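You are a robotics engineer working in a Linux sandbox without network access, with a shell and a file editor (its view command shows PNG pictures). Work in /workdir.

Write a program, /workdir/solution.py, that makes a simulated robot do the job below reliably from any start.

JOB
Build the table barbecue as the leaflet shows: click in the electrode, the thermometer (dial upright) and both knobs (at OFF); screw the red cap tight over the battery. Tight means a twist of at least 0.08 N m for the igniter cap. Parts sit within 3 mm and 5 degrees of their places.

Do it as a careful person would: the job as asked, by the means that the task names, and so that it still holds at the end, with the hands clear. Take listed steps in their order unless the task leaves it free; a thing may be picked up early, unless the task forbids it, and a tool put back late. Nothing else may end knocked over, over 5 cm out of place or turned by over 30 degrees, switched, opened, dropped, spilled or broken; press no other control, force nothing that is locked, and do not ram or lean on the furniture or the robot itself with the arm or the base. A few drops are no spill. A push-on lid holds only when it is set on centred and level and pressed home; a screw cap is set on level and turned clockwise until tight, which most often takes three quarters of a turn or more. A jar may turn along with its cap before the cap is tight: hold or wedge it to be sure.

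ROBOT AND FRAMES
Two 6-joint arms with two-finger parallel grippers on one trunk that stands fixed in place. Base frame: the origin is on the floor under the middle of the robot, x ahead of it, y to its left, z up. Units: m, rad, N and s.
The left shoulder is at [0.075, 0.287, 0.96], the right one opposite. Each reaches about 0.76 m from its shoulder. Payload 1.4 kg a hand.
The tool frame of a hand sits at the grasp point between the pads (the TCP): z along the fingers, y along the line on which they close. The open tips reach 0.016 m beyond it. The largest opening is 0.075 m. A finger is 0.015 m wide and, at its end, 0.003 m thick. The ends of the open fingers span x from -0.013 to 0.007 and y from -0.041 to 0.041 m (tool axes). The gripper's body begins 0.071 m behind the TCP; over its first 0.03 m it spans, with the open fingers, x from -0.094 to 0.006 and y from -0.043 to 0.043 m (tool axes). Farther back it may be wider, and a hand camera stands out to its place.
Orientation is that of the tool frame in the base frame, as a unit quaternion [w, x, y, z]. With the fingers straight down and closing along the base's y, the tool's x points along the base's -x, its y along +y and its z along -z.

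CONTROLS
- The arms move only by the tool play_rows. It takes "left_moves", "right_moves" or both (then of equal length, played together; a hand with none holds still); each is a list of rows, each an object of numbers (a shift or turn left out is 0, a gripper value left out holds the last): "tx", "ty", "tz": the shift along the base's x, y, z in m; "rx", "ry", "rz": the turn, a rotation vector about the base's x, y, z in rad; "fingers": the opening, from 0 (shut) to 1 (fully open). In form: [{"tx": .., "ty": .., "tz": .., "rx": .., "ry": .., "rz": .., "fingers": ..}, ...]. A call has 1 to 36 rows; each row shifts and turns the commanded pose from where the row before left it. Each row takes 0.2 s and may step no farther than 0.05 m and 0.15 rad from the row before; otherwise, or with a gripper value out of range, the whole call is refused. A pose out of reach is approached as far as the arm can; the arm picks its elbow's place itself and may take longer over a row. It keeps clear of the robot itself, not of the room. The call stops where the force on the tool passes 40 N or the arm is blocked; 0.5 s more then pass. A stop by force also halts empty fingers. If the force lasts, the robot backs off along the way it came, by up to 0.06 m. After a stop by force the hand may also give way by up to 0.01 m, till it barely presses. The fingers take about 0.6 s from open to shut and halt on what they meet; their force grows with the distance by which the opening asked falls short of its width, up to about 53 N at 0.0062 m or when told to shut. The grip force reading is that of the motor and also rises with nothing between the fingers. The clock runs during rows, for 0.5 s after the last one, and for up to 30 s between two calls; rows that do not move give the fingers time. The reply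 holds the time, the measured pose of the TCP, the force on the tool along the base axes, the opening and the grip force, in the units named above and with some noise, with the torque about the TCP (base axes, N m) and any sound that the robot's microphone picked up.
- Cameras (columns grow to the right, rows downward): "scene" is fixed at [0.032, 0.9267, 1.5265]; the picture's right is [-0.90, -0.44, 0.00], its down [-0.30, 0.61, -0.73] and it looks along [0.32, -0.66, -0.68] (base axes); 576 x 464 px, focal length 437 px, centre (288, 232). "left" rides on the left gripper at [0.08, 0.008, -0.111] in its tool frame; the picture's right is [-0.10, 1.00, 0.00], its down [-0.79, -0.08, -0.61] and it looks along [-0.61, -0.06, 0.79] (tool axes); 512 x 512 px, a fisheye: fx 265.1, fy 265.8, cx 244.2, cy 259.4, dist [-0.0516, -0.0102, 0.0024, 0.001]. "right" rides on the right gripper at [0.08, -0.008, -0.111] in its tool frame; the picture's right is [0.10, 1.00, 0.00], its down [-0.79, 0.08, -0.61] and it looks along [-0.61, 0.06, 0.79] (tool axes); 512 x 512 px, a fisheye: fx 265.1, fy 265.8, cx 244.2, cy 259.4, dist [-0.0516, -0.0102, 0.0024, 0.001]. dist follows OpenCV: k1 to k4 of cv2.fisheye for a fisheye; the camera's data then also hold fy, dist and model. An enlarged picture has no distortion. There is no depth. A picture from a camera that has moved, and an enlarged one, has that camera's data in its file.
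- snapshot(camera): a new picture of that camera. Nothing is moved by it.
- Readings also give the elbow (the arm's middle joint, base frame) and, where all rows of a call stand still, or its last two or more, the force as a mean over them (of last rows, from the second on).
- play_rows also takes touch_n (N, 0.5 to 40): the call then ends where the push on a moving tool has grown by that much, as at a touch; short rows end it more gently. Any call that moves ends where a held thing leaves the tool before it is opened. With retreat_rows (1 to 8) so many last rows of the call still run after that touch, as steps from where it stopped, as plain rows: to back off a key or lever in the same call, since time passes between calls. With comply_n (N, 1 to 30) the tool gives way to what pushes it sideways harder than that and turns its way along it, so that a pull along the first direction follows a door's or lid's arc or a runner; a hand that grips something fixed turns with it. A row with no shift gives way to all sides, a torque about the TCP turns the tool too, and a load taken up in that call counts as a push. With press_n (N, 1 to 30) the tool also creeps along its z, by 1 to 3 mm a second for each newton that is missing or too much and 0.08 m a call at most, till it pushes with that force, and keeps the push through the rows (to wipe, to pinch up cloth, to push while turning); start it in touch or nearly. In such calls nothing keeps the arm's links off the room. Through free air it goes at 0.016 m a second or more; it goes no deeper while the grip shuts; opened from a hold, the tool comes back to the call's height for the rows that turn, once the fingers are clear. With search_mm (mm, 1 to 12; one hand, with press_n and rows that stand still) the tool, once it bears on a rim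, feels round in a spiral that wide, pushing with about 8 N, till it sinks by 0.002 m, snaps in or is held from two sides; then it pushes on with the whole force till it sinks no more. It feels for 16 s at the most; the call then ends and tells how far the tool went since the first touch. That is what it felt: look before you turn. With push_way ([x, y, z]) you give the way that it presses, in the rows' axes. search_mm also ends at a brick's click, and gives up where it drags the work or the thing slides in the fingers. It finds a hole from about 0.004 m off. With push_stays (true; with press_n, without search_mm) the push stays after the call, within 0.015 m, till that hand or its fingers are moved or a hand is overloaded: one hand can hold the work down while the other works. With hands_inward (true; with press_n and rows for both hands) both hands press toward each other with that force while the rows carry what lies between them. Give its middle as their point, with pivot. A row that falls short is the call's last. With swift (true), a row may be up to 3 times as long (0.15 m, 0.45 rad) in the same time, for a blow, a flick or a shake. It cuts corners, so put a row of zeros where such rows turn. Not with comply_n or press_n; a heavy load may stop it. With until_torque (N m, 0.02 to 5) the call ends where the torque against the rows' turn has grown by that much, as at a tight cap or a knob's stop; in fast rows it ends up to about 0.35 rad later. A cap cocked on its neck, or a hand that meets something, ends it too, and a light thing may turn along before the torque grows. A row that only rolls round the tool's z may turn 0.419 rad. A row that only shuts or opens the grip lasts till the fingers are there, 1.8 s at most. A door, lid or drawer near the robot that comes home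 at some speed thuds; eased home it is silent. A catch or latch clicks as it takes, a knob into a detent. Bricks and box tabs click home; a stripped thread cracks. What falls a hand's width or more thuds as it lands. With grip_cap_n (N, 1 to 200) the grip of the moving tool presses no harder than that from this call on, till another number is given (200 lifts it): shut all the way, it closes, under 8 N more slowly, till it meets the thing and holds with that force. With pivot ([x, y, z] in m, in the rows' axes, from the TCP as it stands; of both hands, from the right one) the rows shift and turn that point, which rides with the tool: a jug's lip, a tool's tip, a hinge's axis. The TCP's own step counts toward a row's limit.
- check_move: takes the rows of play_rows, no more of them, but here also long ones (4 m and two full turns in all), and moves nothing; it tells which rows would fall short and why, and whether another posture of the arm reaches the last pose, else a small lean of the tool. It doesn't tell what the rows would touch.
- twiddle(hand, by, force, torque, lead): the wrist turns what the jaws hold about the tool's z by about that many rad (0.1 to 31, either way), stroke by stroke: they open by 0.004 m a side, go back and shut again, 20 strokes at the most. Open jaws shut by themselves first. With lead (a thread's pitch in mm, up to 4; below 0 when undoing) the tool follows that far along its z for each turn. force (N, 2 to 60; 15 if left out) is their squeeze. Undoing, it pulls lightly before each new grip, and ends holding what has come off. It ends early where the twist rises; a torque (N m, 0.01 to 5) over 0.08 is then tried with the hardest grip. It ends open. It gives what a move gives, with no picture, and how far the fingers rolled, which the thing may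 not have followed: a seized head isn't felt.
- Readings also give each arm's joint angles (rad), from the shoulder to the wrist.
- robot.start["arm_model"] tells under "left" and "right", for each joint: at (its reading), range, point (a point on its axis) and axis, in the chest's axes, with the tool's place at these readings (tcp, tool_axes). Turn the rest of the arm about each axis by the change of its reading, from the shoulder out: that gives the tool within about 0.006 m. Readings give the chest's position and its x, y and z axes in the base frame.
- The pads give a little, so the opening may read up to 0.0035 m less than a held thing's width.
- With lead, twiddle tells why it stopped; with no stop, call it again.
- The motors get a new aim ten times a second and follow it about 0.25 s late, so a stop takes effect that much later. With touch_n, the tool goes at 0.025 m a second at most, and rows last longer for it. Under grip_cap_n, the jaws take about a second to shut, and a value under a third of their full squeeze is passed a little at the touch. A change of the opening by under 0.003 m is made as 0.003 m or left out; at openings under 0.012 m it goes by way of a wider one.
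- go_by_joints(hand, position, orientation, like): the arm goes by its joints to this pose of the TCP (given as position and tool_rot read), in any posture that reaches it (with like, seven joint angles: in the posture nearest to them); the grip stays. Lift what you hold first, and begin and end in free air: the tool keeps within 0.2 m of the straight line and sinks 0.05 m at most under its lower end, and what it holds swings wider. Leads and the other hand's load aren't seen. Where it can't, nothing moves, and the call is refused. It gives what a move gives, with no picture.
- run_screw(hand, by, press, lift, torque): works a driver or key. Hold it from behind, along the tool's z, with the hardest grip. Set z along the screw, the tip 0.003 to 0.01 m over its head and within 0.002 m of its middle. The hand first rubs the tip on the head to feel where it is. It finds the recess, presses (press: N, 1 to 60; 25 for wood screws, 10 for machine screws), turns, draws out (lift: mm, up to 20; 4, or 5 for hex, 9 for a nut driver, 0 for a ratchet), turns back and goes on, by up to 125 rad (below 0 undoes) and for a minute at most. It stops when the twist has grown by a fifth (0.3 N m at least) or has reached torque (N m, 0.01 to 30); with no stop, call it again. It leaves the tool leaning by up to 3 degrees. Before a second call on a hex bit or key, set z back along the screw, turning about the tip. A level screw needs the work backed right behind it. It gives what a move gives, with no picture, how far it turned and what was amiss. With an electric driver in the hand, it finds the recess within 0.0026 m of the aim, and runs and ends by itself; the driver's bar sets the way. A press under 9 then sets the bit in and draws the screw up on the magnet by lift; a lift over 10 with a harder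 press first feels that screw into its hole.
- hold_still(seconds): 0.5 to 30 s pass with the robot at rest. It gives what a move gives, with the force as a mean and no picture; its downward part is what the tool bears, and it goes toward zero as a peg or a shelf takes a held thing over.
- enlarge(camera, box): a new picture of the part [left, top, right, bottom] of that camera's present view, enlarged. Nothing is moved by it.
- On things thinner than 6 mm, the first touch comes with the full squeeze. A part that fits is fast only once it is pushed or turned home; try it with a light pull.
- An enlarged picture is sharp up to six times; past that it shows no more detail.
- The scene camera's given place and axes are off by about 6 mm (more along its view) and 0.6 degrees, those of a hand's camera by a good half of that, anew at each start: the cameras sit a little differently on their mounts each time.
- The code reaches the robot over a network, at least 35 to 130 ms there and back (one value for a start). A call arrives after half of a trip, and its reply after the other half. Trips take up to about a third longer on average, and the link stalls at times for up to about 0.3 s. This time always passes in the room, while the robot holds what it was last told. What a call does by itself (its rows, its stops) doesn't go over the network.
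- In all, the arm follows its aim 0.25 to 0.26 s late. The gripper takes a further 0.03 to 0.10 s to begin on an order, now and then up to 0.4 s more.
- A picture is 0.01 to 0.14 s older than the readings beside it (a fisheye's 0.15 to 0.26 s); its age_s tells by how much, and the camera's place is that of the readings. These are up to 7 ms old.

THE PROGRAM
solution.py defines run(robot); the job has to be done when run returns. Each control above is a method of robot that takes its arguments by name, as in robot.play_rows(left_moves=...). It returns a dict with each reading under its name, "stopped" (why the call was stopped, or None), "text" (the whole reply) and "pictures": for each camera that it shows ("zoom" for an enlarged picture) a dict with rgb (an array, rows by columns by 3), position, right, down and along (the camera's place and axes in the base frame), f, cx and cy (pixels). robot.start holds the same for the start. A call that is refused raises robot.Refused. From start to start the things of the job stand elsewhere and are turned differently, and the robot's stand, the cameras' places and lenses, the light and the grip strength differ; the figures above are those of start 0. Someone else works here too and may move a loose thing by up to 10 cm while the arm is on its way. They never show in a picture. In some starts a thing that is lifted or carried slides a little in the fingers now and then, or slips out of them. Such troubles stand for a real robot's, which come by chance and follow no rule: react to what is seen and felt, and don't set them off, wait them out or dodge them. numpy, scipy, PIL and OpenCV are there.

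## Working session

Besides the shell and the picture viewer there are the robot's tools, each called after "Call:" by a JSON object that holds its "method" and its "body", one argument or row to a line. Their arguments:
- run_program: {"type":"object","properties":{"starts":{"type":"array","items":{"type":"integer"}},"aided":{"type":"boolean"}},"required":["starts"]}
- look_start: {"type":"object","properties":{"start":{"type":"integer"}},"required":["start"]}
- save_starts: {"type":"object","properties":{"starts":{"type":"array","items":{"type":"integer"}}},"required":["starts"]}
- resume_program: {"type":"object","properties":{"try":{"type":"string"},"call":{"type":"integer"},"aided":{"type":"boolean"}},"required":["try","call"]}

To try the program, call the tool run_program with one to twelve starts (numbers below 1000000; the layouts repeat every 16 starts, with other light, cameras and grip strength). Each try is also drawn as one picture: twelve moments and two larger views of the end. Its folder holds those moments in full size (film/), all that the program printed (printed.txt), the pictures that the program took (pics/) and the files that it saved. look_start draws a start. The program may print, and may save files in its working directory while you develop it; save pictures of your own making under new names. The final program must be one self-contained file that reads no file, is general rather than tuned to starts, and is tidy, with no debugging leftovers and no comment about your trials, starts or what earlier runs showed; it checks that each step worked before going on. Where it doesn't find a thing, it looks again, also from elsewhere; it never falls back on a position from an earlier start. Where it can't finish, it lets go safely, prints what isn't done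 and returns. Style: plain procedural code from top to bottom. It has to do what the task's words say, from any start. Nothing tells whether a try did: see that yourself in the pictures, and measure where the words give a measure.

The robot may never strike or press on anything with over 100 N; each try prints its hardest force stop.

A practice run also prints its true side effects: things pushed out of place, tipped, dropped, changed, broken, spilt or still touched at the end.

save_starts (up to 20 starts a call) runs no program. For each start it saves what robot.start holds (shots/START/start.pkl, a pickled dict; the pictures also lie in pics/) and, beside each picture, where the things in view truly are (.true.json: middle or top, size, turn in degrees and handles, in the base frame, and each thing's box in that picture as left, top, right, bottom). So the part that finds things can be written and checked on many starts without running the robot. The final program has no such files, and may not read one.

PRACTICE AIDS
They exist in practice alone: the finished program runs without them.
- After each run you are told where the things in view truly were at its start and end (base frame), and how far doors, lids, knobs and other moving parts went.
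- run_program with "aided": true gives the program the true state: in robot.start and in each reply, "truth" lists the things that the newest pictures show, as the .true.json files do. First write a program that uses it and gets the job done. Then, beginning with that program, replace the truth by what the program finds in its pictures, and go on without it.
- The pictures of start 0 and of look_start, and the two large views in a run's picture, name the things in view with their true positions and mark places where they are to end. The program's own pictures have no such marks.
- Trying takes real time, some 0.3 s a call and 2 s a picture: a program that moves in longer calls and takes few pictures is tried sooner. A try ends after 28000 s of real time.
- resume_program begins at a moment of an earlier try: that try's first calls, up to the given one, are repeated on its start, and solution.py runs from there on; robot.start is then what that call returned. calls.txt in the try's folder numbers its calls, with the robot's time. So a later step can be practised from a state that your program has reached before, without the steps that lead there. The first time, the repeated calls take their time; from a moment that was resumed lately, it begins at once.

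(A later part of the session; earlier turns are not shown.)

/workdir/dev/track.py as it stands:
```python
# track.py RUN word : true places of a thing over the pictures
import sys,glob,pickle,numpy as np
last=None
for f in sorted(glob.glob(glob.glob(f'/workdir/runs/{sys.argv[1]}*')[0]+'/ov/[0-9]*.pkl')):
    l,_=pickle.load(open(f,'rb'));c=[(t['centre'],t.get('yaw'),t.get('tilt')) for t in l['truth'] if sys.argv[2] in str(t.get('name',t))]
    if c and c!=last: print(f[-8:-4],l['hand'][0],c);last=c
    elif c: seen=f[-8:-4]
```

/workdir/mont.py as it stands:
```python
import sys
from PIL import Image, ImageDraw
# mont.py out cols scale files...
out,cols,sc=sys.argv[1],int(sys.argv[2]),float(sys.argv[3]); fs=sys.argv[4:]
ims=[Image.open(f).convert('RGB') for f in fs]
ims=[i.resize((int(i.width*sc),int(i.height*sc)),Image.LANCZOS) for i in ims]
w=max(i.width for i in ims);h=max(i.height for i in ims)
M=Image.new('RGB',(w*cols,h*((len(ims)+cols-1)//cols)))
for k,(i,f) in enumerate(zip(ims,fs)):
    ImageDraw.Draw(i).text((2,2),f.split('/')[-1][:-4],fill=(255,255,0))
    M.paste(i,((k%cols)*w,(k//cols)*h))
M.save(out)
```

```bash
cd /workdir && cat dev/rt.py
```

```text
import glob,pickle,time,sys,json,traceback,os
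for _f in sorted(glob.glob('/workdir/src/[a-z]_*.py')): exec(compile(open(_f).read(),_f,'exec'))
exec(open('/workdir/dev/truth.py').read())
np.set_printoptions(precision=1,suppress=True,linewidth=170)
DEV=dict(calls=0,t=0,truth={},depth=0,pic=0,t0=time.time(),seat=None)
def log(*a):
    with open('log.txt','a') as f: print(f"{DEV['calls']:4d} {DEV['t']:5.0f}"+' '*DEV['depth'],*a,file=f)
def fmt(s): return ' '.join(f'{v:.1f}' for v in s[:3]/MM)+' |'+' '.join(f'{v:.1f}' for v in s[3:]/DEG)
class Proxy:
    def __init__(s,r): s.r=r;s.start=r.start;s.Refused=r.Refused
    def __getattr__(s,n):
        def f(**k):
            if n=='play_rows' and DEV.get('drop'):
                h,at=DEV['drop'];rows=k.get(h+'_moves')
                if not load_of(h) or 'press_n' in k: DEV['drop']=None
                elif rows and DEV['t']+.2*len(rows)>at:
                    DEV['drop']=None;i=max(int((at-DEV['t'])/.2),0);rows=[dict(r) for r in (rows+[{}]*3)[:i+3]];rows[i]['fingers']=min((ARMS[h]['gap']+.009)/WIDEST,1)
                    log('INJECT',load_of(h),'held at',middle_of(load_of(h))/MM);f(**{h+'_moves':rows});rep=f(**{h+'_moves':[{'fingers':0},{},{}]});return dict(rep,stopped='the thing left the tool')
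            rep=getattr(s.r,n)(**k);DEV['calls']+=1;DEV['t']=rep.get('time_s',DEV['t']);DEV['last']=rep
            if rep.get('truth'): DEV['truth']=rep['truth']
            DEV.setdefault('rec',[]).append((DEV['calls'],n,k,{a:b for a,b in rep.items() if a not in('pictures','truth')}))
            if n not in('snapshot','enlarge'):
                h=k.get('hand') or ('left' if 'left_moves' in k else 'right');ex={a:b for a,b in k.items() if 'moves' not in a}
                odd={a:b for a,b in rep.items() if not a.startswith(('left_','right_','chest','stops so','stopped in','hardest')) and 'joints allow' not in a and a not in('text','pictures','time_s','truth') and b}
                DEV['odd']={a:str(b)[:70] for a,b in odd.items() if a!='stopped'};odd={a:str(b)[:90] for a,b in odd.items()}
                if not DEV.get('quiet'): log('.',n[:4],h[0],len(k.get(h+'_moves',[])),ex or '',np.array(rep[h+'_position'])*1000,'F',np.round(rep.get(h+'_mean force',rep[h+'_force']),1),'g',rep[h+'_finger_gap'],odd or '')
            return rep
        return f
def traced(name,show=lambda *a,**k:'',after=None):
    g=globals();f=g[name]
    def w(*a,**k):
        log(name.upper(),show(*a,**k));DEV['depth']+=1
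        try:
            r=f(*a,**k)
            if after: after(r,*a,**k)
            return r
        except Trouble as e: log('TROUBLE',name,e);raise
        finally: DEV['depth']-=1
    g[name]=w
_picture=picture
def flush_picture():
    l=DEV.pop('lens',None)
    if l is None: return
    os.makedirs('ov',exist_ok=True);C=l['C']
    im=l['rgb'].copy();sc=1.5 if 'dist' in l else 1.0
    im=cv2.resize(im,None,fx=sc,fy=sc,interpolation=cv2.INTER_CUBIC)
    for u,col in l['marks']:
        u=(u*sc).astype(int);im[u[:,1],u[:,0]]=col
    if 'dist' in l: im=im[30:560,40:710]
    cv2.imwrite(f"ov/{l['n']:04d}.png",im[...,::-1])
    pickle.dump(l['state'],open(f"ov/{l['n']:04d}.pkl",'wb'))
def state(): return pickle.dumps(dict(NODES=NODES,LOST=LOST,FALLEN=FALLEN,ARMS={h:{k:(v if k!='lens' else {a:b for a,b in v.items() if a not in('rgb','tones')}) for k,v in a.items()} for h,a in ARMS.items()},BELIEF=BELIEF,RIG={k:v for k,v in RIG.items() if k not in('robot','views')}))
def picture(hand,around=None):
    flush_picture();l=_picture(hand,around);l['n']=DEV['calls']
    DEV['lens']=dict(l,C=where(hand+' camera'),marks=[],state=(dict(l,truth=DEV['truth']),state()));return l
_sight=sight
def sight(*a,**k):
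    DEV['fit']=r=_sight(*a,**k);return r
_observe=observe
def observe(name,lens,*a,**k):
    cam=lens['hand']+' camera';before=inverse(where(cam))@where(name);r=_observe(name,lens,*a,**k);f=DEV['fit'];C=where(cam)
    if r is not None:
        log('see',name,lens.get('n'),'W' if 'dist' in lens else 'Z',r,f"{f['score']:.2f} {f['count']}",fmt(step_to(C@before,where(name))))
        if DEV.get('lens',{}).get('n')==lens.get('n'):
            B=inverse(C);e=edge_points(lens,kind_of(name)['mesh'],B@where(name),[(m,B@S) for m,S in in_the_way(name)],3)
            DEV['lens']['marks'].append((e['pixel'],(255,0,0) if not r else (255,255,0) if name in('firebox',) else (255,0,255)))
    return r
def true_rel(name,host):
    T={}
    for n in(name,host):
        c=[t for t in DEV['truth'] if truth_kind(t)==NODES[n]['kind']]
        if not c: return None
        T[n]=min((truth_pose(t) for t in c),key=lambda A:norm(A[:3,3]-(inverse(where('table'))@where(n))[:3,3]))
    return inverse(T[host])@T[name]
def tell(name,seat):
    T=true_rel(name,host_of(name))
    log('SEAT',name,'believed',fmt(seat_error(name,seat)),' true','' if T is None else f"{(T[:3,3]-seat[:3,3])/MM} tilt {tilt_of(T)/DEG:.0f} yaw {wrap(yaw_of(T)-yaw_of(seat))/DEG:.0f}")
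def save(tag):
    log('friction',*[ARMS[h]['friction']/DEG*10 for h in HANDS]);flush_picture();os.makedirs('st',exist_ok=True);open(f"st/{DEV['calls']}.pkl",'wb').write(state());log('SAVE',tag,f"real {time.time()-DEV['t0']:.0f}")
def restore(path):
    d=pickle.load(open(path,'rb'))
    RIG['surveyed']=True
    for k,v in d.items(): globals()[k].update(v)
    for n in things(): NODES[n].setdefault('seat',None);NODES[n].setdefault('astray',False)
    for a in ARMS.values(): a.setdefault('flank',np.zeros(6));a.setdefault('lag',np.zeros(6))
    DEV['calls']=int(os.path.basename(path)[:-4])
traced('travel',lambda h,T,*a,**k:f'{h} {np.round(T[:3,3]*1000)} tilt {180-tilt_of(T)/DEG:.0f}')
traced('take',lambda n,p:f"{n} {p['hand']} cost {p['cost']:.1f}",lambda r,n,p:r and (log('held',fmt(step_to(inverse(p['tool']),NODES[n]['T']))),save('took '+n)))
traced('set_down',lambda n,h,s:f'{n} {h} {s[:3,3]*1000}',lambda r,n,*a:save('down '+n))
traced('feed_in',lambda n,r:n+f' roll {tilt_of(r)/DEG:.0f}')
traced('make_fast',lambda n,s,r:n,lambda r,n,s,_:(tell(n,s),save('put '+n)))
def REPORT_MARKS(n,l,c,m): log('marks',n,l.get('n'),f'facing {c:.2f} peak {m.max()-np.median(m):.2f} at {wrap(m.argmax()*DEG)/DEG:.0f}')
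for _n in('push_aside','set_upright','screw_tight','press_home','find_marks','check_seated','lose','search','back_off','recover','find_firebox_anew','reach_back','find_fallen','plan_fetch','square_up','check_layer'): traced(_n,lambda a,*b,**k:a if isinstance(a,(str,list)) else '')
_print=print
def print(*a,**k):
    if 'file' in k: return _print(*a,**k)
    _print(*a,**k);log('PRINT',*a)
    if sys.exc_info()[0] and not isinstance(sys.exc_info()[1],Trouble): log('CRASH',traceback.format_exc());_print('CRASH',traceback.format_exc()[-300:])
_assemble=assemble
def assemble():
    log('FOUND',*['%s %.0f/%.0f;'%((n,)+truth_error(NODES[n]['kind'],where(n))) for n in things() if n!='stand' and NODES[n]['parent']=='table'],'stand',(where('stand')[:2,3]-ROOM[layout()]-np.array([.0124,.0064]))/MM,'MISSING',missing())
    for h in HANDS: log(h,ARMS[h]['errors'][:9]/DEG,fmt(step_to(ARMS[h]['mount'],NODES[h+' camera']['T'])))
    pickle.dump(DEV.get('cands'),open('cands.pkl','wb'));save('survey');_assemble()
whole=run
_las=look_at_seat
def look_at_seat(n,s,*a,**k): r=_las(n,s,*a,**k);tell(n,s);return r
traced('let_go',lambda n,*a:n)
def _wrap_aim(name):
    f=globals()[name]
    def w(hand,aim,points,*a,**k):
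        old=DEV.get('aim');DEV['aim']=aim;c=DEV['calls'];b=offset_to(hand,aim,points);DEV['depth']+=2
        try: r=f(hand,aim,points,*a,**k)
        finally: DEV['depth']-=2;DEV['aim']=old
        log(name,DEV['calls']-c,'calls',-b/MM,'->',-offset_to(hand,aim,points)/MM,'rot',step_to(aim,where(hand))[3:]/DEG);return r
    globals()[name]=w
_wrap_aim('home_in');_wrap_aim('lower')
_shove=shove
def shove(hand,points,move,wrist=(0,0,0)):
    q0=DEV.get('quiet');DEV['quiet']=True;p=carry(where(hand),points).mean(0);_shove(hand,points,move,wrist);DEV['quiet']=q0;aim=DEV.get('aim')
    log('>',move/MM,*(['w',np.array(wrist)/DEG] if any(wrist) else []),'did',(carry(where(hand),points).mean(0)-p)/MM,*(['at',-offset_to(hand,aim,points)/MM] if aim is not None else []),'F',ARMS[hand]['force'],DEV['odd'] or '')
def aided_start(robot,s):
    begin_belief(robot.start);enter_truth(all_truth(s),s,2)
    for h in HANDS: log('fingers',h,find_own_fingers(h,dict(ARMS[h]['lens'],hand=h)))
    for i,(h,x,y,turn) in enumerate([('left',-.24,0,0),('left',-.37,-.13,-.4),('left',-.36,.28,0),('left',-.22,-.02,-.9),('right',-.25,-.05,.3),('right',-.36,-.2,0),('right',-.17,-.26,0)]):
        travel(h,view_of(h,carry(where('stand'),np.array([x,y,.03])),turn));l=picture(h)
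        observe('firebox',l,1,16 if i in(0,4) else 5)
        for k in('grate','hood','cap','knob','cup','tent'):
            for n in things(k): observe(n,l)
        log('fingers',h,find_own_fingers(h,l))
    for h in HANDS: log(h,ARMS[h]['errors'][:9]/DEG,fmt(step_to(ARMS[h]['mount'],NODES[h+' camera']['T'])))
    save('survey')
def dev_run(robot,job):
    RIG['robot']=Proxy(robot);describe_kinds()
    try: job(RIG['robot'])
    except Exception: log(traceback.format_exc());print(traceback.format_exc()[-60:])
    finally: flush_picture();pickle.dump(DEV.get('rec'),open('rec.pkl','wb'))
def layout(): return int(os.getcwd().split('start')[-1].split('_')[0])%16
def restore_ov(run,n):
    l,st=pickle.load(open(glob.glob(f'/workdir/runs/{run}*')[0]+f'/ov/{n:04d}.pkl','rb'))
    for k,v in pickle.loads(st).items(): globals()[k].update(v)
    DEV['calls']=n

def REPORT_FALLEN(n,b,views,pool):
    k=n.split()[0];log('fallen',n,f"m {b['merit']:.2f} r {b['rank']:.2f} pool {len(pool)} at",mid_of(k,b['T'])/MM,f"tilt {tilt_of(b['T'])/DEG:.0f}",'true',[(t['centre'],t.get('tilt')) for t in DEV['truth'] if truth_kind(t)==k])
    os.makedirs('ov',exist_ok=True);ims=[]
    for v in views:
        l=sharpest(n,b['T'],v);e=edge_points(l,KINDS[k]['mesh'],inverse(l['outlook'][0])@b['T'],[],3);im=l['rgb'].copy();u=e['pixel'].astype(int);im[u[:,1],u[:,0]]=(255,0,255);ims.append(cv2.resize(im,(400,400),interpolation=cv2.INTER_AREA))
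    cv2.imwrite(f"ov/fallen{DEV['calls']}.png",np.hstack(ims)[...,::-1])
    pickle.dump((n,[[{a:c for a,c in l.items() if a not in('odds','tones')} for l in v] for v in views],[(r,[v is o for v in views].index(True)) for r,o in pool],state(),DEV['truth']),open(f"ov/fallen{DEV['calls']}.pkl",'wb'))
def mid_of(k,T): return carry(T,(KINDS[k]['shell']['low']+KINDS[k]['shell']['high'])/2)
def truth_error(k,T):
    TT=[(truth_kind(t),raised(truth_pose(t),.74)) for t in list(DEV['truth'])+all_truth(layout())]
    if things('firebox') and k!='firebox': T=next(A for a,A in TT if a=='firebox')@inverse(where('firebox'))@T
    c=[A for a,A in TT if a==k]
    if not c: return np.nan,np.nan
    A=min(c,key=lambda A:norm(mid_of(k,A)-mid_of(k,T)));lie=abs(A[2,2])<.9
    return norm(mid_of(k,A)-mid_of(k,T))/MM,(np.arccos(np.clip(A[:3,2]@T[:3,2],-1,1)) if KINDS[k]['turns']==ROUND else min(norm(step_to(T,B)[3:]) for B in alike(KINDS[k],A)))/DEG
def REPORT(name,lens,r):
    k=name.split()[0]
    try: e,a=truth_error(k,r['T'])
    except Exception: e=a=np.nan
    log('cand',name,lens.get('n'),'Z' if 'box' in lens else 'W',f"m {r['merit']:.2f} s {r['score']:.2f} c {r['colour']:.2f} b {r['bare']:.2f} v {r['shown']:.2f} err {e:.0f} {a:.0f}")
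    DEV.setdefault('cands',[]).append(dict(name=name,n=lens.get('n'),zoom='box' in lens,e=e,a=a,**{k:r[k] for k in('merit','score','colour','bare','shown','T','guess')}))
_scan=scan
def scan(h):
    _scan(h);log('stand now',(where('stand')[:2,3]-ROOM[layout()]-np.array([.0124,.0064]))/MM,'missing',len(missing()))

_choose=choose_part;SKIP=[]
def odd_truth():
    for t in DEV['truth']:
        k=truth_kind(t)
        if k in SEATS:
            T=truth_pose(t)
            if not any(truth_kind(u)==k and norm(truth_pose(u)[:3,3]-T[:3,3])<.004 for u in all_truth(layout())) and not any(NODES[n]['seat'] is not None and norm(middle_of(n)[:2]-T[:2,3])<.03 for n in things(k)): log('TRUE',k,T[:3,3]/MM,'tilt %.0f'%(tilt_of(T)/DEG))
def choose_part(k,s):
    try: return _choose(k,s)
    except Trouble:
        save('notfound');SKIP.append((k,s));raise
_open=open_seats
def open_seats(): return [(k,s) for k,s in _open() if not any(k==a and s is b for a,b in SKIP)]
_survey=survey
def survey(rounds,wanted): _survey(rounds if rounds[0]==0 else rounds[:DEV.get('rounds',1)],wanted)
_scan2=scan
def scan(h):
    _scan2(h)
    if LOST: odd_truth()

_grasp=grasp;DICE=np.random.default_rng(int(time.time()))
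def grasp(name,plan):
    r=_grasp(name,plan)
    if r and NODES[name]['origin']!=None and not started_now(name) and DICE.random()<DEV.get('p',{}).get(NODES[name]['kind'],DEV.get('p',{}).get('all',0)) and DEV.get('drops',0)<DEV.get('most',99):
        DEV['drop']=(plan['hand'],DEV['t']+DICE.uniform(1.8,8));DEV['drops']=DEV.get('drops',0)+1
    return r
def started_now(name): return name in STARTED and middle_of(name)[2]>table_height()+.08
_recover=recover
def recover(k,attempt):
    try: _recover(k,attempt)
    finally:
        if attempt>=DEV.get('patience',5):
            log('SKIPPED',k);SKIP.append(open_seats()[0])
```

```bash
cd /workdir && cat dev/t60.py; python dev/t60.py 050_start65 47 72 left; cat dev/t63.py
```

```text
import pickle,sys,numpy as np
np.set_printoptions(precision=1,suppress=True,linewidth=170)
rec=pickle.load(open(f'/workdir/runs/{sys.argv[1]}/rec.pkl','rb'));h=sys.argv[4]
for c,n,k,r in rec:
    if int(sys.argv[2])<=c<=int(sys.argv[3]) and n=='play_rows':
        rows=k.get(h+'_moves',[]);s=np.array([[x.get(a,0) for a in('tx','ty','tz','rx','ry','rz')] for x in rows]).sum(0) if rows else np.zeros(6)
        print(c,len(rows),s[:3]*1000,s[3:]*57.3,'pos',np.array(r[h+'_position'])*1000,'q',np.delete(r[h+'_joint angles'],2)*57.3,r['stopped'],[ (a,str(b)[:100]) for a,b in r.items() if not a.startswith(('left','right','chest','text','time','stopped','hardest','stops')) and b])
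48 0 [0. 0. 0.] [0. 0. 0.] pos [214.7 486.4 974.7] q [-49.7   0.3 105.1  71.6  89.4  -5.9] None []
49 0 [0. 0. 0.] [0. 0. 0.] pos [214.7 486.3 974.7] q [-49.7   0.3 105.1  71.6  89.4  -5.9] None []
50 20 [ 269.1 -394.6  -76.7] [   1.4   -0.2 -135.8] pos [487.6  90.1 898.9] q [ 30.3  53.5  44.8  78.6  88.6 -61.6] None []
51 6 [  0.9   2.8 -98.9] [-0.3 -0.6  0.3] pos [484.2  93.6 800.6] q [ 30.2  55.1  64.3  57.8  88.7 -61.8] None []
55 2 [0 0 0] [0. 0. 0.] pos [484.1  93.6 799.6] q [ 30.2  55.3  64.3  57.7  88.7 -61.8] None []
56 4 [-1.8  1.  25. ] [ 0.2  0.3 -0. ] pos [483.1  94.9 819.6] q [ 30.1  53.4  63.2  60.6  88.7 -61.9] None []
57 4 [ 0. -0. 20.] [0. 0. 0.] pos [483.2  94.5 838.3] q [ 30.2  52.5  60.5  64.3  88.7 -61.9] None []
58 4 [ 0. -0. 20.] [0. 0. 0.] pos [484.8  93.9 858.6] q [ 30.1  52.1  56.6  68.5  88.7 -61.9] None []
59 4 [ 0. -0. 20.] [ 0.  0. -0.] pos [484.4  94.5 878.7] q [ 30.1  51.6  52.9  72.7  88.7 -61.9] None []
60 3 [-0.5  0.3 15.8] [0.3 0.5 0. ] pos [484.2  93.7 901.1] q [ 30.2  52.1  47.   78.2  88.7 -61.9] None []
61 20 [ -1.8 -26.1  53.5] [-15.   -5.3  62.8] pos [479.5  69.8 950.4] q [28.3 46.9 44.7 73.5 88.5 -0.6] None []
64 12 [ 16.7  29.6 -52. ] [ 13.2   6.4 -62.9] pos [506.5  95.1 899. ] q [ 28.6  59.   34.5  82.7  88.3 -62.8] None []
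65 6 [ -4.6   2.1 -98.5] [ 0.6 -0.1 -0.3] pos [489.8 106.1 863.6] q [ 28.6  57.9  44.9  78.5  88.7 -62.8] stopped in row 3 (left hand): the force on the tool passed its limit at 40 N (the readings are from after the stop); the commanded pose is now the measured one []
66 2 [0 0 0] [0. 0. 0.] pos [488.6 106.2 864.2] q [ 28.6  58.4  43.9  79.5  88.6 -62.8] None []
67 3 [-1.8  1.  18.5] [0.3 0.6 0. ] pos [489.8 104.4 880.4] q [ 28.7  58.9  39.3  83.2  88.6 -62.8] None []
68 16 [ 22.8 139.2 111.9] [-13.4 -10.7  66.4] pos [508.7 249.3 990.1] q [  6.1  41.2  45.1  79.9  84.3 -18.5] None []
70 13 [ -11.6 -148.8  -90.6] [ 13.3   6.6 -66.9] pos [497.4  98.2 901.5] q [ 28.8  57.   37.7  83.   88.2 -63.1] None []
71 6 [   4.3   -1.7 -100.8] [-0.  -1.4  1.1] pos [497.5 102.3 863. ] q [ 29.9  54.7  51.5  71.1  92.7 -61.7] stopped in row 4 (left hand): the force on the tool passed its limit at 62 N (the readings are from after the stop); the commanded pose is now the measured one []
72 2 [0 0 0] [0. 0. 0.] pos [499.4 102.6 863.5] q [ 29.9  54.5  51.7  70.6  93.  -61.9] None []
import sys
exec(open('/workdir/dev/rt.py').read())
describe_kinds()
def dense(gap,sp=1.5):
    f=finger_pieces(gap,0,3)+finger_pieces(gap,2,5)+finger_pieces(gap,4)
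    return shell(f+WRIST_PIECES,sp)['dots']
for n in map(int,sys.argv[3:]):
    restore_ov(sys.argv[1],n);h=sys.argv[2];g=ARMS[h]['gap'];d=dense(g);T=where(h);b=obstacles()
    c=clearance(carry(T,d)[:,None],b);k=c.argmin()
    print(n,'dense',c[k]/MM,'tool',d[k]/MM,'box',carry(inverse(where('firebox'))@T,d[k])/MM,'sparse',clearance(carry(T,hand_at(g)['shell']['dots']),b)/MM, 'tcp',carry(inverse(where('firebox')),T[:3,3])/MM,'tilt',180-tilt_of(T)/DEG)
```

```bash
cd /workdir && ls runs/050_start65/ov | head -50 | tr '\n' ' '; python mont.py v/a.png 3 0.75 runs/050_start65/ov/0052.png runs/050_start65/ov/0062.png runs/050_start65/ov/0069.png; sed -n 1,80p src/c_models.py
```

```text
0009.pkl 0009.png 0010.pkl 0010.png 0011.pkl 0011.png 0012.pkl 0012.png 0013.pkl 0013.png 0015.pkl 0015.png 0016.pkl 0016.png 0017.pkl 0017.png 0018.pkl 0018.png 0019.pkl 0019.png 0020.pkl 0020.png 0022.pkl 0022.png 0023.pkl 0023.png 0024.pkl 0024.png 0025.pkl 0025.png 0026.pkl 0026.png 0028.pkl 0028.png 0029.pkl 0029.png 0030.pkl 0030.png 0032.pkl 0032.png 0036.pkl 0036.png 0037.pkl 0037.png 0038.pkl 0038.png 0040.pkl 0040.png 0042.pkl 0042.png # ---------------------------------------------------------------- the hand's shape, in the tool's axes

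# z, then the edges in x, then the inner and the outer face beyond half the opening
FINGER = [(-65, -89.3, 6, 4.1, 23.4), (-55, -81.2, 6.1, 3.5, 24.9), (-40, -54.2, 6.2, 2.6, 18.9),
          (-25, -39.1, 6.3, 1.6, 12.5), (-12, -28.1, 6.4, 0.8, 7.3), (0, -17.4, 6.5, 0.5, 5.25), (14, -4, 6.5, 0.1, 3),
          (16, -3, 4.5, 0, 2.2)]
WIDEST = 0.075
WRIST_PIECES = [block(-44, 0, 50, 43, -101, -66, "hand"), lathe([(31, -215), (31, -101)], "hand", -44, sides=8),
                block(35, 0, 50, 8, -138, -124, "hand"), block(90, 0, 16, 22, -142, -106, "hand")]


def finger_pieces(gap, first=0, last=len(FINGER)):
    rings = np.array([[(b, o, z), (a, o, z), (a, i, z), (b, i, z)] for z, a, b, i, o in FINGER[first:last]], float)
    rings[..., 1] += gap / MM / 2
    return [loft(rings, "hand"), loft(rings[:, ::-1] * (1, -1, 1), "hand")]


@functools.cache
def hand_shape(gap):
    fingers = finger_pieces(gap, 0, 3) + finger_pieces(gap, 2, 5) + finger_pieces(gap, 4)
    body = shell(fingers + WRIST_PIECES + [block(-85, 0, 5, gap / MM / 2 + 23, -66, -47, "hand")], 18)
    body["dots"] = np.vstack([body["dots"][body["dots"][:, 2] < -0.03], shell(fingers[2:], 7)["dots"]])
    return dict(mesh=solid(finger_pieces(gap) + WRIST_PIECES[:2]), shell=body,
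                hull=body["dots"][ConvexHull(body["dots"]).vertices])


def hand_at(gap):
    return hand_shape(round(float(min(gap, WIDEST)) * 2, 3) / 2)


# ---------------------------------------------------------------- the things, each upright on z = 0


def tube(profile, paint, height, sides=16):
    return turned(lathe(profile, paint, sides=sides), rot_x(-np.pi / 2), (0, 0, height))


def firebox_pieces():
    """The panel is at -y; the origin lies under the middle of the box."""
    body = loft([outline(125.5, 81.4, 27, 10.4), outline(130.5, 86, 104, 12.4), outline(136, 91, 104, 16.4),
                 outline(136, 91, 108, 16.4), outline(130, 85, 108, 10.4), outline(130, 85, 115, 10.4),
                 outline(126, 81.1, 118, 6.4), outline(126, 81.1, 97.5, 6.4), outline(120, 75, 97.5, 1),
                 outline(120, 75, 29.5, 1)], ["green"] * 6 + ["grey"] * 3)
    walls = [block(0, 0, 126, 82, 0, 29.5, "green")]
    fittings = [block(0, -121.8, 125, 30.2, 46, 95, "green"),
                lathe([(10.7, 95), (10.7, 99.8), (7.3, 99.8), (7.3, 95)], "black", 0, -122, sides=16),
                lathe([(5.9, 29.5), (5.9, 39.3)], "steel", -52, 0, sides=16),
                lathe([(2, 39.3), (2, 47), (1, 49)], "brass", -52, 0, sides=10)]
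    for s in (-1, 1):
        walls += [loft([outline(3, 82, 29.5, 0, s * 123), outline(5.2, 86, 97.5, 0, s * 125.2)], "green"),
                  block(0, s * 80.5, 126, 5.5, 29.5, 97.5, "green"),
                  block(s * 128, 0, 2, 85, 97.5, 118, "green"), block(0, s * 83, 130, 2, 97.5, 118, "green"),
                  block(s * 131, 0, 5, 91, 103, 108, "green"), block(0, s * 86, 136, 5, 103, 108, "green")]
        fittings += [lathe([(2.6, 95), (2.6, 106.7), (1.4, 109.2)], "brass", s * 80, -122, sides=12),
                     lathe([(3.3, 41), (3.3, 48.6), (2.1, 51.6)], "brass", s * 80, -57, sides=12),
                     lathe([(2.25, 41), (2.25, 49.2), (1.1, 51.7)], "steel", s * 80, 57, sides=8),
                     block(0, s * 72.4, 120, 3.3, 68.6, 68.7, "steel")]
        for e in (-1, 1):
            fittings += [block(s * 80, e * 57.1, 10.8, 8.9, 29.5, 41, "grey"),
                         block(s * 25.9, 1.1 + e * 53.9, 6.4, 1.25, 29.5, 37.6, "steel"),
                         block(s * 31.1, 1.1 + e * 48.7, 1.25, 6.4, 29.5, 37.6, "steel")]
            fittings += [prism([(e * x, 81.4), (e * x - 3, 77.4), (e * x - 3, 68.7), (e * x + 3, 68.7), (e * x + 3, 77.4)],
                               s * 72.4 - 3.3, s * 72.4 + 3.3, "steel") for x in (29.1, 50.9, 109.1)]
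    return [body] + fittings, walls + fittings


def stand_pieces():
    foot = block(0, 0, 66.7, 215, 0, 89, "beech")
    leaflet = turned(block(0, 0, 1.5, 205, 0, 292.4, "paper"), rot_y(0.286), (-67, 0, 90))
    behind = prism([(-72, 0), (66, 0), (66, 375), (12, 375), (-72, 90)], -217, 217, "beech")
    return [foot, leaflet], [behind]


def rack_pieces():
    wood = block(0, 0, 25, 55, 0, 24, "beech")
    return [wood] + [lathe([(r, 24), (r, 24.1)], "black", 0, y, sides=12) for r, y in ((2.5, -29), (7, 31))], [wood]


def electrode_pieces():
    return ([lathe([(5.7, 0), (6.2, 0.6), (6.2, 20.8), (3, 23.9)], "white", sides=20),
```

View /workdir/v/a.png

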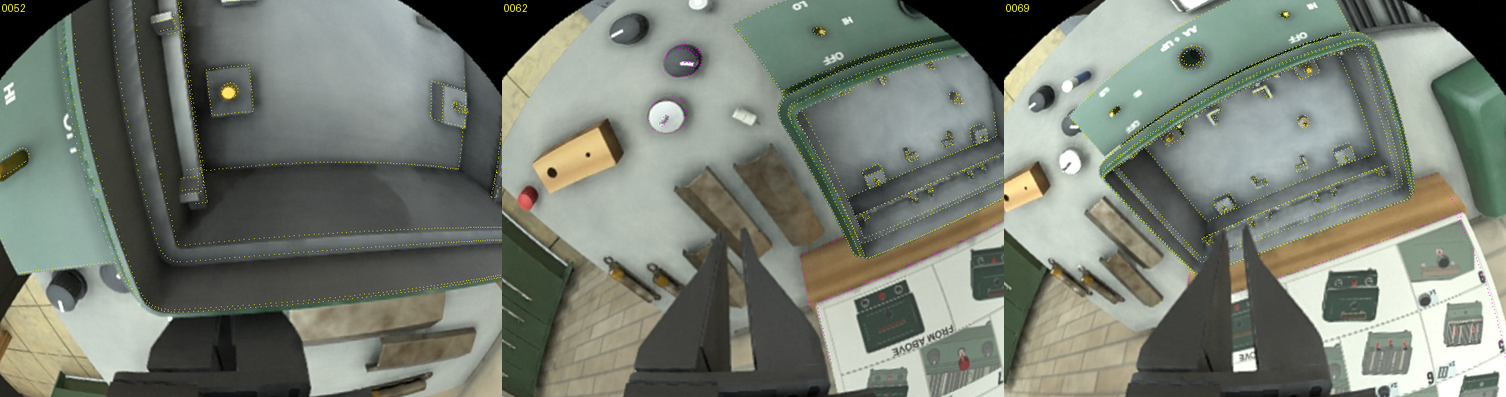

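```bash
cd /workdir && python dev/track.py 050_start65 electrode | head -8; W=150 ./lg 050_start65 400 960 | grep -v "see \|> \|cand\|home_in\|friction\|stand now\|lower" | head -120
```

```text
0022 l [([0.49, 0.082, 0.746], 27.0, 90)]
0716 l [([0.497, 0.067, 0.746], -64.0, 90)]
 413 660 held -5.4 0.2 0.6 |0.5 -15.9 -0.3
 413 660 SAVE took tent 1 real 454
 413 660 FEED_IN tent 1 roll 0
 413 660 TRAVEL left [547. 254. 919.] tilt 1
 413 660 TROUBLE travel out of reach
 413 660 TROUBLE feed_in out of reach
 413 660 PRINT tent: out of reach
 413 660 RECOVER tent
 413 660 BACK_OFF left
 414 662 TRAVEL left [508. 249. 986.] tilt 11
 416 665 CHECK_LAYER burner
 417 665 SET_DOWN tent 1 table [315. -70. 0.]
 417 665 TRAVEL left [315. -67. 789.] tilt 1
 424 678 LET_GO tent 1
 429 683 SAVE down tent 1 real 469
 429 683 TAKE tent 1 left cost 0.3
 429 683 TRAVEL left [315. -69. 788.] tilt 25
 443 703 held -0.9 -0.2 -1.2 |0.6 -0.6 -0.3
 443 703 SAVE took tent 1 real 484
 443 703 FEED_IN tent 1 roll 0
 443 703 TRAVEL left [546. 255. 917.] tilt 24
 446 711 SEAT tent 1 believed -0.0 -3.1 84.4 |-0.5 0.4 -0.2 true [0. -3.5 83.] tilt 0 yaw 179
 448 713 SEAT tent 1 believed -0.3 0.1 59.2 |0.0 0.3 -0.2 true [0. -0.5 58.] tilt 0 yaw -180
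 450 716 SEAT tent 1 believed 0.1 -0.4 30.5 |-0.4 0.1 0.0 true [0. -1.5 30.] tilt 0 yaw -180
 454 720 SEAT tent 1 believed 0.3 -0.0 29.8 |0.2 -0.1 0.2 true [0. -0.5 29.] tilt 0 yaw -180
 469 738 SEAT tent 1 believed 0.1 1.3 -0.3 |-5.9 -0.2 0.3 true [0. 0.5 0.] tilt 0 yaw -180
 471 742 SEAT tent 1 believed 0.6 0.8 55.9 |-0.1 -0.4 0.2 true [0. -0.7 55.] tilt 0 yaw -180
 473 744 SEAT tent 1 believed -0.9 -1.9 28.5 |0.1 0.2 -0.2 true [-1. -3.7 27.] tilt 0 yaw -180
 477 748 SEAT tent 1 believed -0.4 0.2 28.2 |0.5 0.6 -0.3 true [-1. -0.7 27.] tilt 0 yaw -180
 491 765 SEAT tent 1 believed -0.1 0.9 0.2 |0.1 0.9 -0.4 true [-1. -0.5 0.] tilt 0 yaw 179
 491 765 MAKE_FAST tent 1
 491 765 LET_GO tent 1
 494 771 CHECK_SEATED tent 1
 494 771 CHECK_LAYER tent
 496 771 SEAT tent 1 believed -0.6 -1.1 -0.2 |0.8 -0.5 179.8 true [-1. -0.5 0.] tilt 0 yaw -1
 496 771 SAVE put tent 1 real 526
 496 771 TRAVEL right [335. -96. 925.] tilt 0
 496 771 TRAVEL left [220. 480. 970.] tilt 0
 499 784 TAKE tent 2 right cost 7.0
 499 784 TRAVEL right [650. -80. 786.] tilt 45
 517 806 held 0.1 -0.1 0.5 |-0.0 0.2 0.6
 517 806 SAVE took tent 2 real 545
 517 806 SET_DOWN tent 2 table [315. -120. 0.]
 517 806 TRAVEL right [315. -154. 786.] tilt 45
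 528 825 LET_GO tent 2
 533 830 LOSE tent 2
 533 830 TROUBLE set_down it is not where it was
 533 830 PRINT tent: it is not where it was
 533 830 RECOVER tent
 533 830 BACK_OFF right
 539 839 SEARCH ['firebox']
 539 839 TRAVEL right [332. -93. 944.] tilt 0
 541 843 TRUE tent [255. -212. -740.] tilt 0
 541 843 TRAVEL right [262. -87. 944.] tilt 0
 543 847 TRUE tent [255. -212. -740.] tilt 0
 543 847 TRAVEL right [393. -111. 944.] tilt 0
 546 852 TRUE tent [255. -212. -740.] tilt 0
 546 852 TAKE tent 2 left cost 2.4
 546 852 TRAVEL left [266. 84. 787.] tilt 20
 546 852 TRAVEL right [230. -490. 890.] tilt 0
 552 870 LOSE tent 2
 552 870 TROUBLE take it is not where it was
 552 870 PRINT tent: it is not where it was
 552 870 RECOVER tent
 552 870 BACK_OFF left
 558 879 SEARCH ['firebox']
 558 879 FIND_FALLEN tent 2
 558 879 TRAVEL left [281. 34. 905.] tilt 0
 560 881 TRAVEL left [288. 129. 905.] tilt 0
 563 888 TRAVEL left [291. 105. 909.] tilt 0
 566 895 fallen tent 2 m 0.54 r 1.13 pool 1 at [265. 112.8 753.5] tilt 155 true [([0.605, 0.061, 0.751], 0), ([0.548, 0.253, 0.823], 0), ([0.255, -0.2
 566 895 PUSH_ASIDE tent 3
 566 895 TRAVEL left [588. 102. 796.] tilt 22
 571 912 LOSE tent 3
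 571 912 TROUBLE push_aside it is not where it was
 571 912 PRINT tent: it is not where it was
 571 912 RECOVER tent
 571 912 BACK_OFF left
 577 921 SEARCH ['firebox', 'tent 1', 'tent 2', 'tent 3']
 577 921 TRAVEL left [545. 79. 935.] tilt 29
 580 925 TRUE tent [255. -212. -740.] tilt 0
 580 925 TRAVEL left [495. 44. 935.] tilt 29
 582 930 TRUE tent [255. -212. -740.] tilt 0
 582 930 TRAVEL left [589. 147. 957.] tilt 34
 584 935 TRUE tent [255. -212. -740.] tilt 0
 584 935 FIND_FALLEN tent 3
 584 935 TRAVEL left [568. 69. 904.] tilt 29
 586 939 TRAVEL left [581. 149. 907.] tilt 23
 589 950 TRAVEL left [609. 131. 960.] tilt 34
 592 959 fallen tent 3 m -0.05 r 0.39 pool 1 at [621.8 211.2 865.5] tilt 152 true [([0.605, 0.061, 0.751], 0), ([0.548, 0.253, 0.823], 0), ([0.255, -0
 592 959 TRAVEL left [502. 239. 956.] tilt 11
 594 970 TRAVEL left [517. 219. 956.] tilt 11
 597 975 TRAVEL left [406. 102. 954.] tilt 0
 600 980 TRAVEL left [419. 548. 916.] tilt 0
 602 986 TRAVEL left [534. 503. 946.] tilt 29
 604 992 TRAVEL right [480. 107. 930.] tilt 40
 604 992 TRAVEL left [220. 480. 970.] tilt 0
 610 1005 TRAVEL right [379. 27. 957.] tilt 11
 612 1011 TRAVEL right [527. -55. 946.] tilt 29
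 614 1016 TRAVEL right [416. -124. 915.] tilt 0
 617 1020 TRAVEL right [541. -186. 929.] tilt 40
 619 1024 FIND_FALLEN tent 3
 619 1024 TRAVEL left [524. 239. 919.] tilt 11
 619 1024 TRAVEL right [230. -490. 890.] tilt 0
 623 1035 TRAVEL left [627. 396. 956.] tilt 34
 626 1045 TRAVEL left [624. 231. 956.] tilt 34
 629 1055 fallen tent 3 m -0.13 r 0.18 pool 2 at [680.6 269.8 810.7] tilt 150 true [([0.605, 0.061, 0.751], 0), ([0.548, 0.253, 0.823], 0), ([0.255, -
 629 1055 FIND_FALLEN tent 3
 629 1055 TRAVEL left [530. 212. 919.] tilt 17
 632 1066 TRAVEL left [626. 290. 956.] tilt 34
 635 1076 TRAVEL left [573. 141. 1013.] tilt 34
 638 1086 fallen tent 3 m -0.18 r 0.21 pool 1 at [680.9 218.5 816.6] tilt 159 true [([0.605, 0.061, 0.751], 0), ([0.548, 0.253, 0.823], 0), ([0.255, -
 638 1086 FIND_FALLEN tent 3
 638 1086 TRAVEL left [427. 104. 915.] tilt 0
 641 1097 TRAVEL left [314. 47. 947.] tilt 0
 644 1110 TRAVEL left [298. -124. 914.] tilt 11
 647 1119 fallen tent 3 m 0.32 r 0.67 pool 5 at [278.1 17.1 800.1] tilt 148 true [([0.605, 0.061, 0.751], 0), ([0.548, 0.253, 0.823], 0), ([0.255, -0.
 647 1119 FIND_FALLEN tent 3
 647 1119 TRAVEL left [421. 533. 919.] tilt 6
 650 1136 TRAVEL left [315. 605. 920.] tilt 0
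```

```bash
cd /workdir && ls runs/050_start65/ov | grep png | awk -F. '$1>=515 && $1<=545' | tr '\n' ' '; W=170 ./lg 050_start65 517 533; python mont.py v/a.png 3 0.75 runs/050_start65/ov/0520.png runs/050_start65/ov/0532.png runs/050_start65/ov/0541.png; cat dev/truth.py | head -40
```

```text
0517.png 0521.png 0532.png 0533.png 0541.png 0543.png 0545.png  517 806 see tent 2 517 Z True 0.50 207 0.1 -0.1 1.8 |0.5 0.1 -0.4
 517 806 held 0.1 -0.1 0.5 |-0.0 0.2 0.6
 517 806 friction [0.8 3.3 0.9 5. 4.2 4.7] [0.5 3.9 1.6 5. 4.2 4.5]
 517 806 SAVE took tent 2 real 545
 517 806 SET_DOWN tent 2 table [315. -120. 0.]
 517 806 TRAVEL right [315. -154. 786.] tilt 45
 521 816 see firebox 521 W True 0.62 141 -6.9 1.6 -4.2 |-0.2 0.3 0.4
 521 816 see tent 2 521 W True 0.55 121 0.2 -0.1 0.1 |-0.1 0.1 -0.1
 521 816 home_in 0 calls [1.1 1.2 -0.6] -> [1.1 1.2 -0.6] rot [0.1 -0.1 -0.2]
 523 819 > [1.4 0.5 -2.] did [3.2 1.1 -2.] at [0.9 0.3 12.5] F [-1.3 -0.5 0.5] 
 524 821 > [-0.5 -0.2 -2.] did [1.4 0.5 -1.3] at [2.3 0.7 11.2] F [-0.9 0.2 0.5] 
 525 822 > [-1.4 -0.4 -2.] did [-3.1 -1.1 -2.4] at [-0.8 -0.3 8.9] F [-0.9 -0.2 1.8] 
 526 823 > [0.5 0.2 -2.] did [0.2 1.9 0.3] at [-0.6 1.6 9.1] F [-2. -1.2 4.6] 
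 527 824 > [0. -0. -2.] did [2.2 2. 0.] at [1.6 3.6 9.2] F [-1.8 -1.4 6.] 
 528 825 > [0. 0. 2.3] did [-4.1 -1. 2.3] at [-2.5 2.6 11.4] F [1.5 -0.3 -2.2] 
 528 825 lower 6 calls [-2.3 -0.9 14.5] -> [-2.5 2.6 11.4] rot [1. 1. 0.7]
 528 825 LET_GO tent 2
 532 830 see firebox 532 W True 0.59 139 -3.7 0.8 -2.0 |-0.1 0.2 0.2
 532 830 see tent 2 532 W False 0.21 141 0.0 0.0 0.0 |0.0 -0.0 -0.0
 533 830 see tent 2 533 Z False 0.39 162 0.0 0.0 0.0 |0.0 -0.0 -0.0
 533 830 LOSE tent 2
 533 830 TROUBLE set_down it is not where it was
 533 830 PRINT tent: it is not where it was
 533 830 RECOVER tent
 533 830 BACK_OFF right
ROOM={0:(.716,.203),1:(.766,.253),2:(.766,.253),3:(.766,.203),4:(.766,.203),5:(.716,.103),6:(.616,.253),7:(.716,.203),8:(.766,.203),9:(.666,.203),10:(.716,.203),11:(.716,.253),12:(.666,.253),13:(.716,.153),14:(.716,.253),15:(.716,.203)}
STAND={0:(.232,.028),1:(.257,.013),2:(.28,.02),3:(.243,-.015),4:(.261,-.03),5:(.22,.003),6:(.209,.008),7:(.287,-.02),8:(.25,.013),9:(.218,.02),10:(.222,-.018),11:(.241,.036),12:(.252,.002),13:(.248,-.026),14:(.233,.024),15:(.24,-.018)}
def all_truth(s):
    T={}
    for f in glob.glob(f'/workdir/shots/{s%16}/pics/*.true.json'):
        for t in json.load(open(f))['things']: T[t['name'],tuple(t['centre'])]=t
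    return list(T.values())
def truth_kind(t): return {'tube':'burner','block':'rack'}.get(t['name'].split()[-1],t['name'].split()[-1])
def truth_pose(t):
    k=truth_kind(t);T=pose(rot_z(t['yaw']*DEG),[*t['centre'][:2],t['foot_top_z'][0]-.74])
    if k=='firebox': T=T@shift(0,.0305,0)
    if k=='knob': T=T@shift(0,-.001,0)
    if k in('electrode','thermometer','battery'): T=pose(rot_z(t['yaw']*DEG)@rot_y(t['tilt']*DEG),np.array(t['centre'])-[0,0,.74])@shift(0,0,-t['size'][2]/2)
    elif t.get('tilt',0)>2: T=T@pose(rot_y(t['tilt']*DEG))
    return T
def enter_truth(tr,s,sd=1):
    RIG['surveyed']=True
    cnt={}
    for t in tr:
        k=truth_kind(t);cnt[k]=cnt.get(k,0)+1;n=k+(f' {cnt[k]}' if k in('burner','tent','grate','knob') else '')
        set_node(n,'table',truth_pose(t),doubt(sd,.1,.05,sd),kind=k,wander=WANDERS.get(k,ON_TABLE),seat=None)
        if k=='firebox': set_node('stand','table',shift(*ROOM[s%16],0)@shift(.0124,.0064,0),doubt(8,0,0,.5),kind='stand',wander=doubt(0,0,0,0))Traceback (most recent call last):
  File "/workdir/mont.py", line 5, in <module>
    ims=[Image.open(f).convert('RGB') for f in fs]
         ~~~~~~~~~~^^^
    fp = builtins.open(filename, "rb")
FileNotFoundError: [Errno 2] No such file or directory: 'runs/050_start65/ov/0520.png'
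```

```bash
cd /workdir && python mont.py v/a.png 2 1.0 runs/050_start65/ov/0521.png runs/050_start65/ov/0532.png runs/050_start65/ov/0517.png runs/050_start65/ov/0541.png; python dev/track.py 050_start65 tent | head
```

```text
0009 l [([0.605, 0.061, 0.751], -90.0, 0), ([0.59, -0.013, 0.751], -90.0, 0), ([0.681, -0.086, 0.751], -98.0, 0)]
0361 l [([0.605, 0.061, 0.751], -90.0, 0), ([0.589, -0.013, 0.779], -90.0, 1), ([0.681, -0.086, 0.751], -98.0, 0)]
0364 l [([0.605, 0.061, 0.751], -90.0, 0), ([0.546, 0.253, 0.908], -90.0, 1), ([0.681, -0.086, 0.751], -98.0, 0)]
0366 l [([0.605, 0.061, 0.751], -90.0, 0), ([0.548, 0.253, 0.881], -90.0, 0), ([0.681, -0.086, 0.751], -98.0, 0)]
0368 l [([0.605, 0.061, 0.751], -90.0, 0), ([0.549, 0.252, 0.852], -90.0, 0), ([0.681, -0.086, 0.751], -98.0, 0)]
0370 l [([0.605, 0.061, 0.751], -90.0, 0), ([0.549, 0.252, 0.851], -90.0, 0), ([0.681, -0.086, 0.751], -98.0, 0)]
0388 l [([0.605, 0.061, 0.751], -90.0, 0), ([0.555, 0.252, 0.824], -90.0, 21), ([0.681, -0.086, 0.751], -98.0, 0)]
0392 l [([0.605, 0.061, 0.751], -90.0, 0), ([0.548, 0.252, 0.816], -90.0, 15), ([0.681, -0.086, 0.751], -98.0, 0)]
0413 l [([0.605, 0.061, 0.751], -90.0, 0), ([0.547, 0.252, 0.909], -90.0, 30), ([0.681, -0.086, 0.751], -98.0, 0)]
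0416 l [([0.605, 0.061, 0.751], -90.0, 0), ([0.511, 0.243, 0.976], -113.0, 13), ([0.681, -0.086, 0.751], -98.0, 0)]
```

View /workdir/v/a.png

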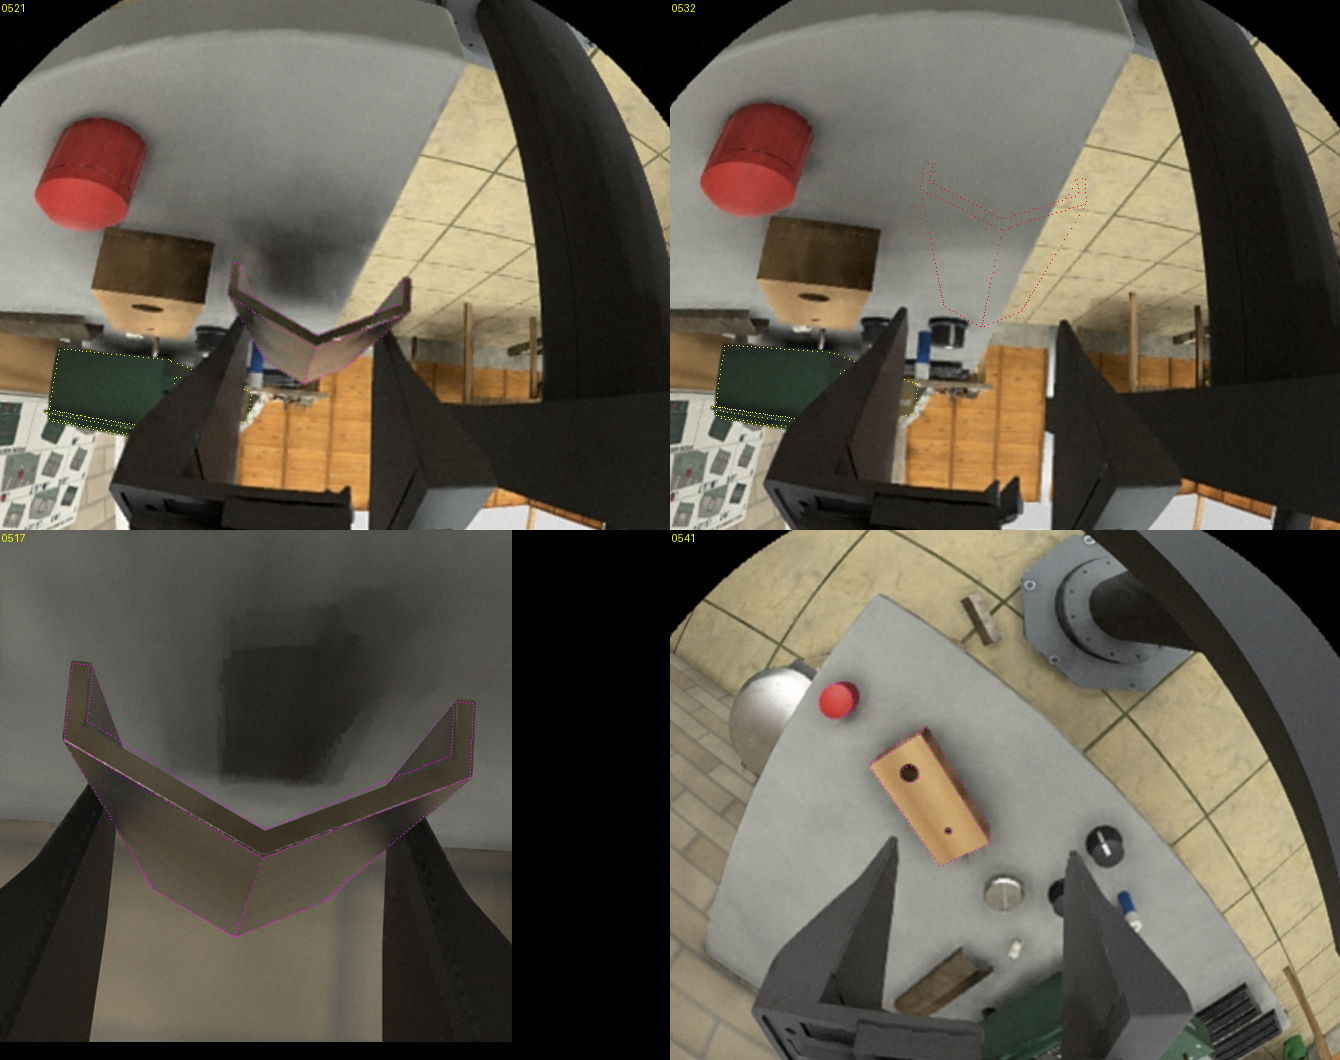

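```bash
cd /workdir && cat src/d_fit.py | sed -n 1,60p; ls -d runs/*/ | awk -F/ '{print $2}' | tail -45 | tr '\n' ' '; df -h /workdir | tail -1
```

```text
# ---------------------------------------------------------------- fitting meshes to pictures


def project(lens, X):
    """Pixels of points that are given in the camera's axes."""
    if "dist" not in lens:
        return X[..., :2] / np.maximum(X[..., 2:], 1e-4) * lens["f"] + (lens["cx"], lens["cy"])
    r = np.hypot(X[..., 0], X[..., 1]) + 1e-12
    t = np.arctan2(r, X[..., 2])
    bent = t * np.polyval(list(lens["dist"])[::-1] + [1], t * t)
    return X[..., :2] * (bent / r)[..., None] * (lens["f"], lens["fy"]) + (lens["cx"], lens["cy"])


def rays(lens, pixels):
    """Unit directions, in the camera's axes, of these pixels."""
    v = (np.asarray(pixels, float) - (lens["cx"], lens["cy"])) / (lens["f"], lens.get("fy", lens["f"]))
    if "dist" not in lens:
        return unit(np.concatenate([v, np.ones_like(v[..., :1])], -1))
    bent = norm(v) + 1e-12
    t = bent
    for _ in range(8):
        t = bent / np.polyval(list(lens["dist"])[::-1] + [1], np.minimum(t * t, 2))
    return np.concatenate([v * (np.sin(t) / bent)[..., None], np.cos(t)[..., None]], -1)


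def in_picture(lens, pixels, border=4):
    height, width = lens["rgb"].shape[:2]
    inside = ((pixels > border) & (pixels < (width - border, height - border))).all(-1)
    if "dist" in lens:
        inside &= norm(pixels - (lens["cx"], lens["cy"])) < 1.0 * lens["f"] - border
    return inside


def sample(image, pixels):
    at = (pixels - 0.5).astype(np.float32)
    return cv2.remap(image, at[..., 0], at[..., 1], cv2.INTER_LINEAR, borderMode=cv2.BORDER_REPLICATE)


def first_hits(directions, bodies):
    """Distance, paint, normal and body number of what each ray meets first; bodies are (mesh, pose in the camera)."""
    count = len(directions)
    depth, paint, normal, body = np.full(count, 9.0), np.zeros(count, int), np.zeros((count, 3)), np.full(count, -1)
    d = directions.astype(np.float32)
    for number, (mesh, T) in enumerate(bodies):
        points = carry(T, mesh["points"])
        middle = (points.max(0) + points.min(0)) / 2
        ratio = norm(points - middle).max() / norm(middle)
        near = np.flatnonzero(d @ unit(middle) > (np.sqrt(1 - ratio ** 2) if ratio < 1 else -1))
        if not len(near):
            continue
        normals = mesh["normals"] @ T[:3, :3].T
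        corners = points[mesh["faces"]]
        offset = (normals * corners[:, 0]).sum(1)
        front = np.flatnonzero(offset < 0)
        corners = unit(corners[front])
        centre = unit(corners.sum(1))
        spread = (corners * centre[:, None]).sum(2).min(1)
        ray, face = np.nonzero(d[near] @ centre.T.astype(np.float32) > (spread - 1e-6).astype(np.float32))
        ray = near[ray]
        walls = np.cross(corners, np.roll(corners, -1, 1))
028_start6 029_start6 030_start12 030_start6 031_start12 032_start12 033_start12 034_start12 035_start12 036_start12 037_start17 037_start22 038_start17 038_start21 038_start22 038_start30 039_start17 039_start21 039_start22 039_start30 040_start32 040_start35 041_start33 041_start36 042_start38 042_start44 043_start48 043_start49 044_start49 045_start50 045_start51 046_start52 046_start53 047_start55 047_start56 048_start58 048_start59 049_start57 049_start61 049_start62 049_start63 050_start64 050_start65 050_start66 050_start67 /dev/vda        252G   19G   63G  23% /
```

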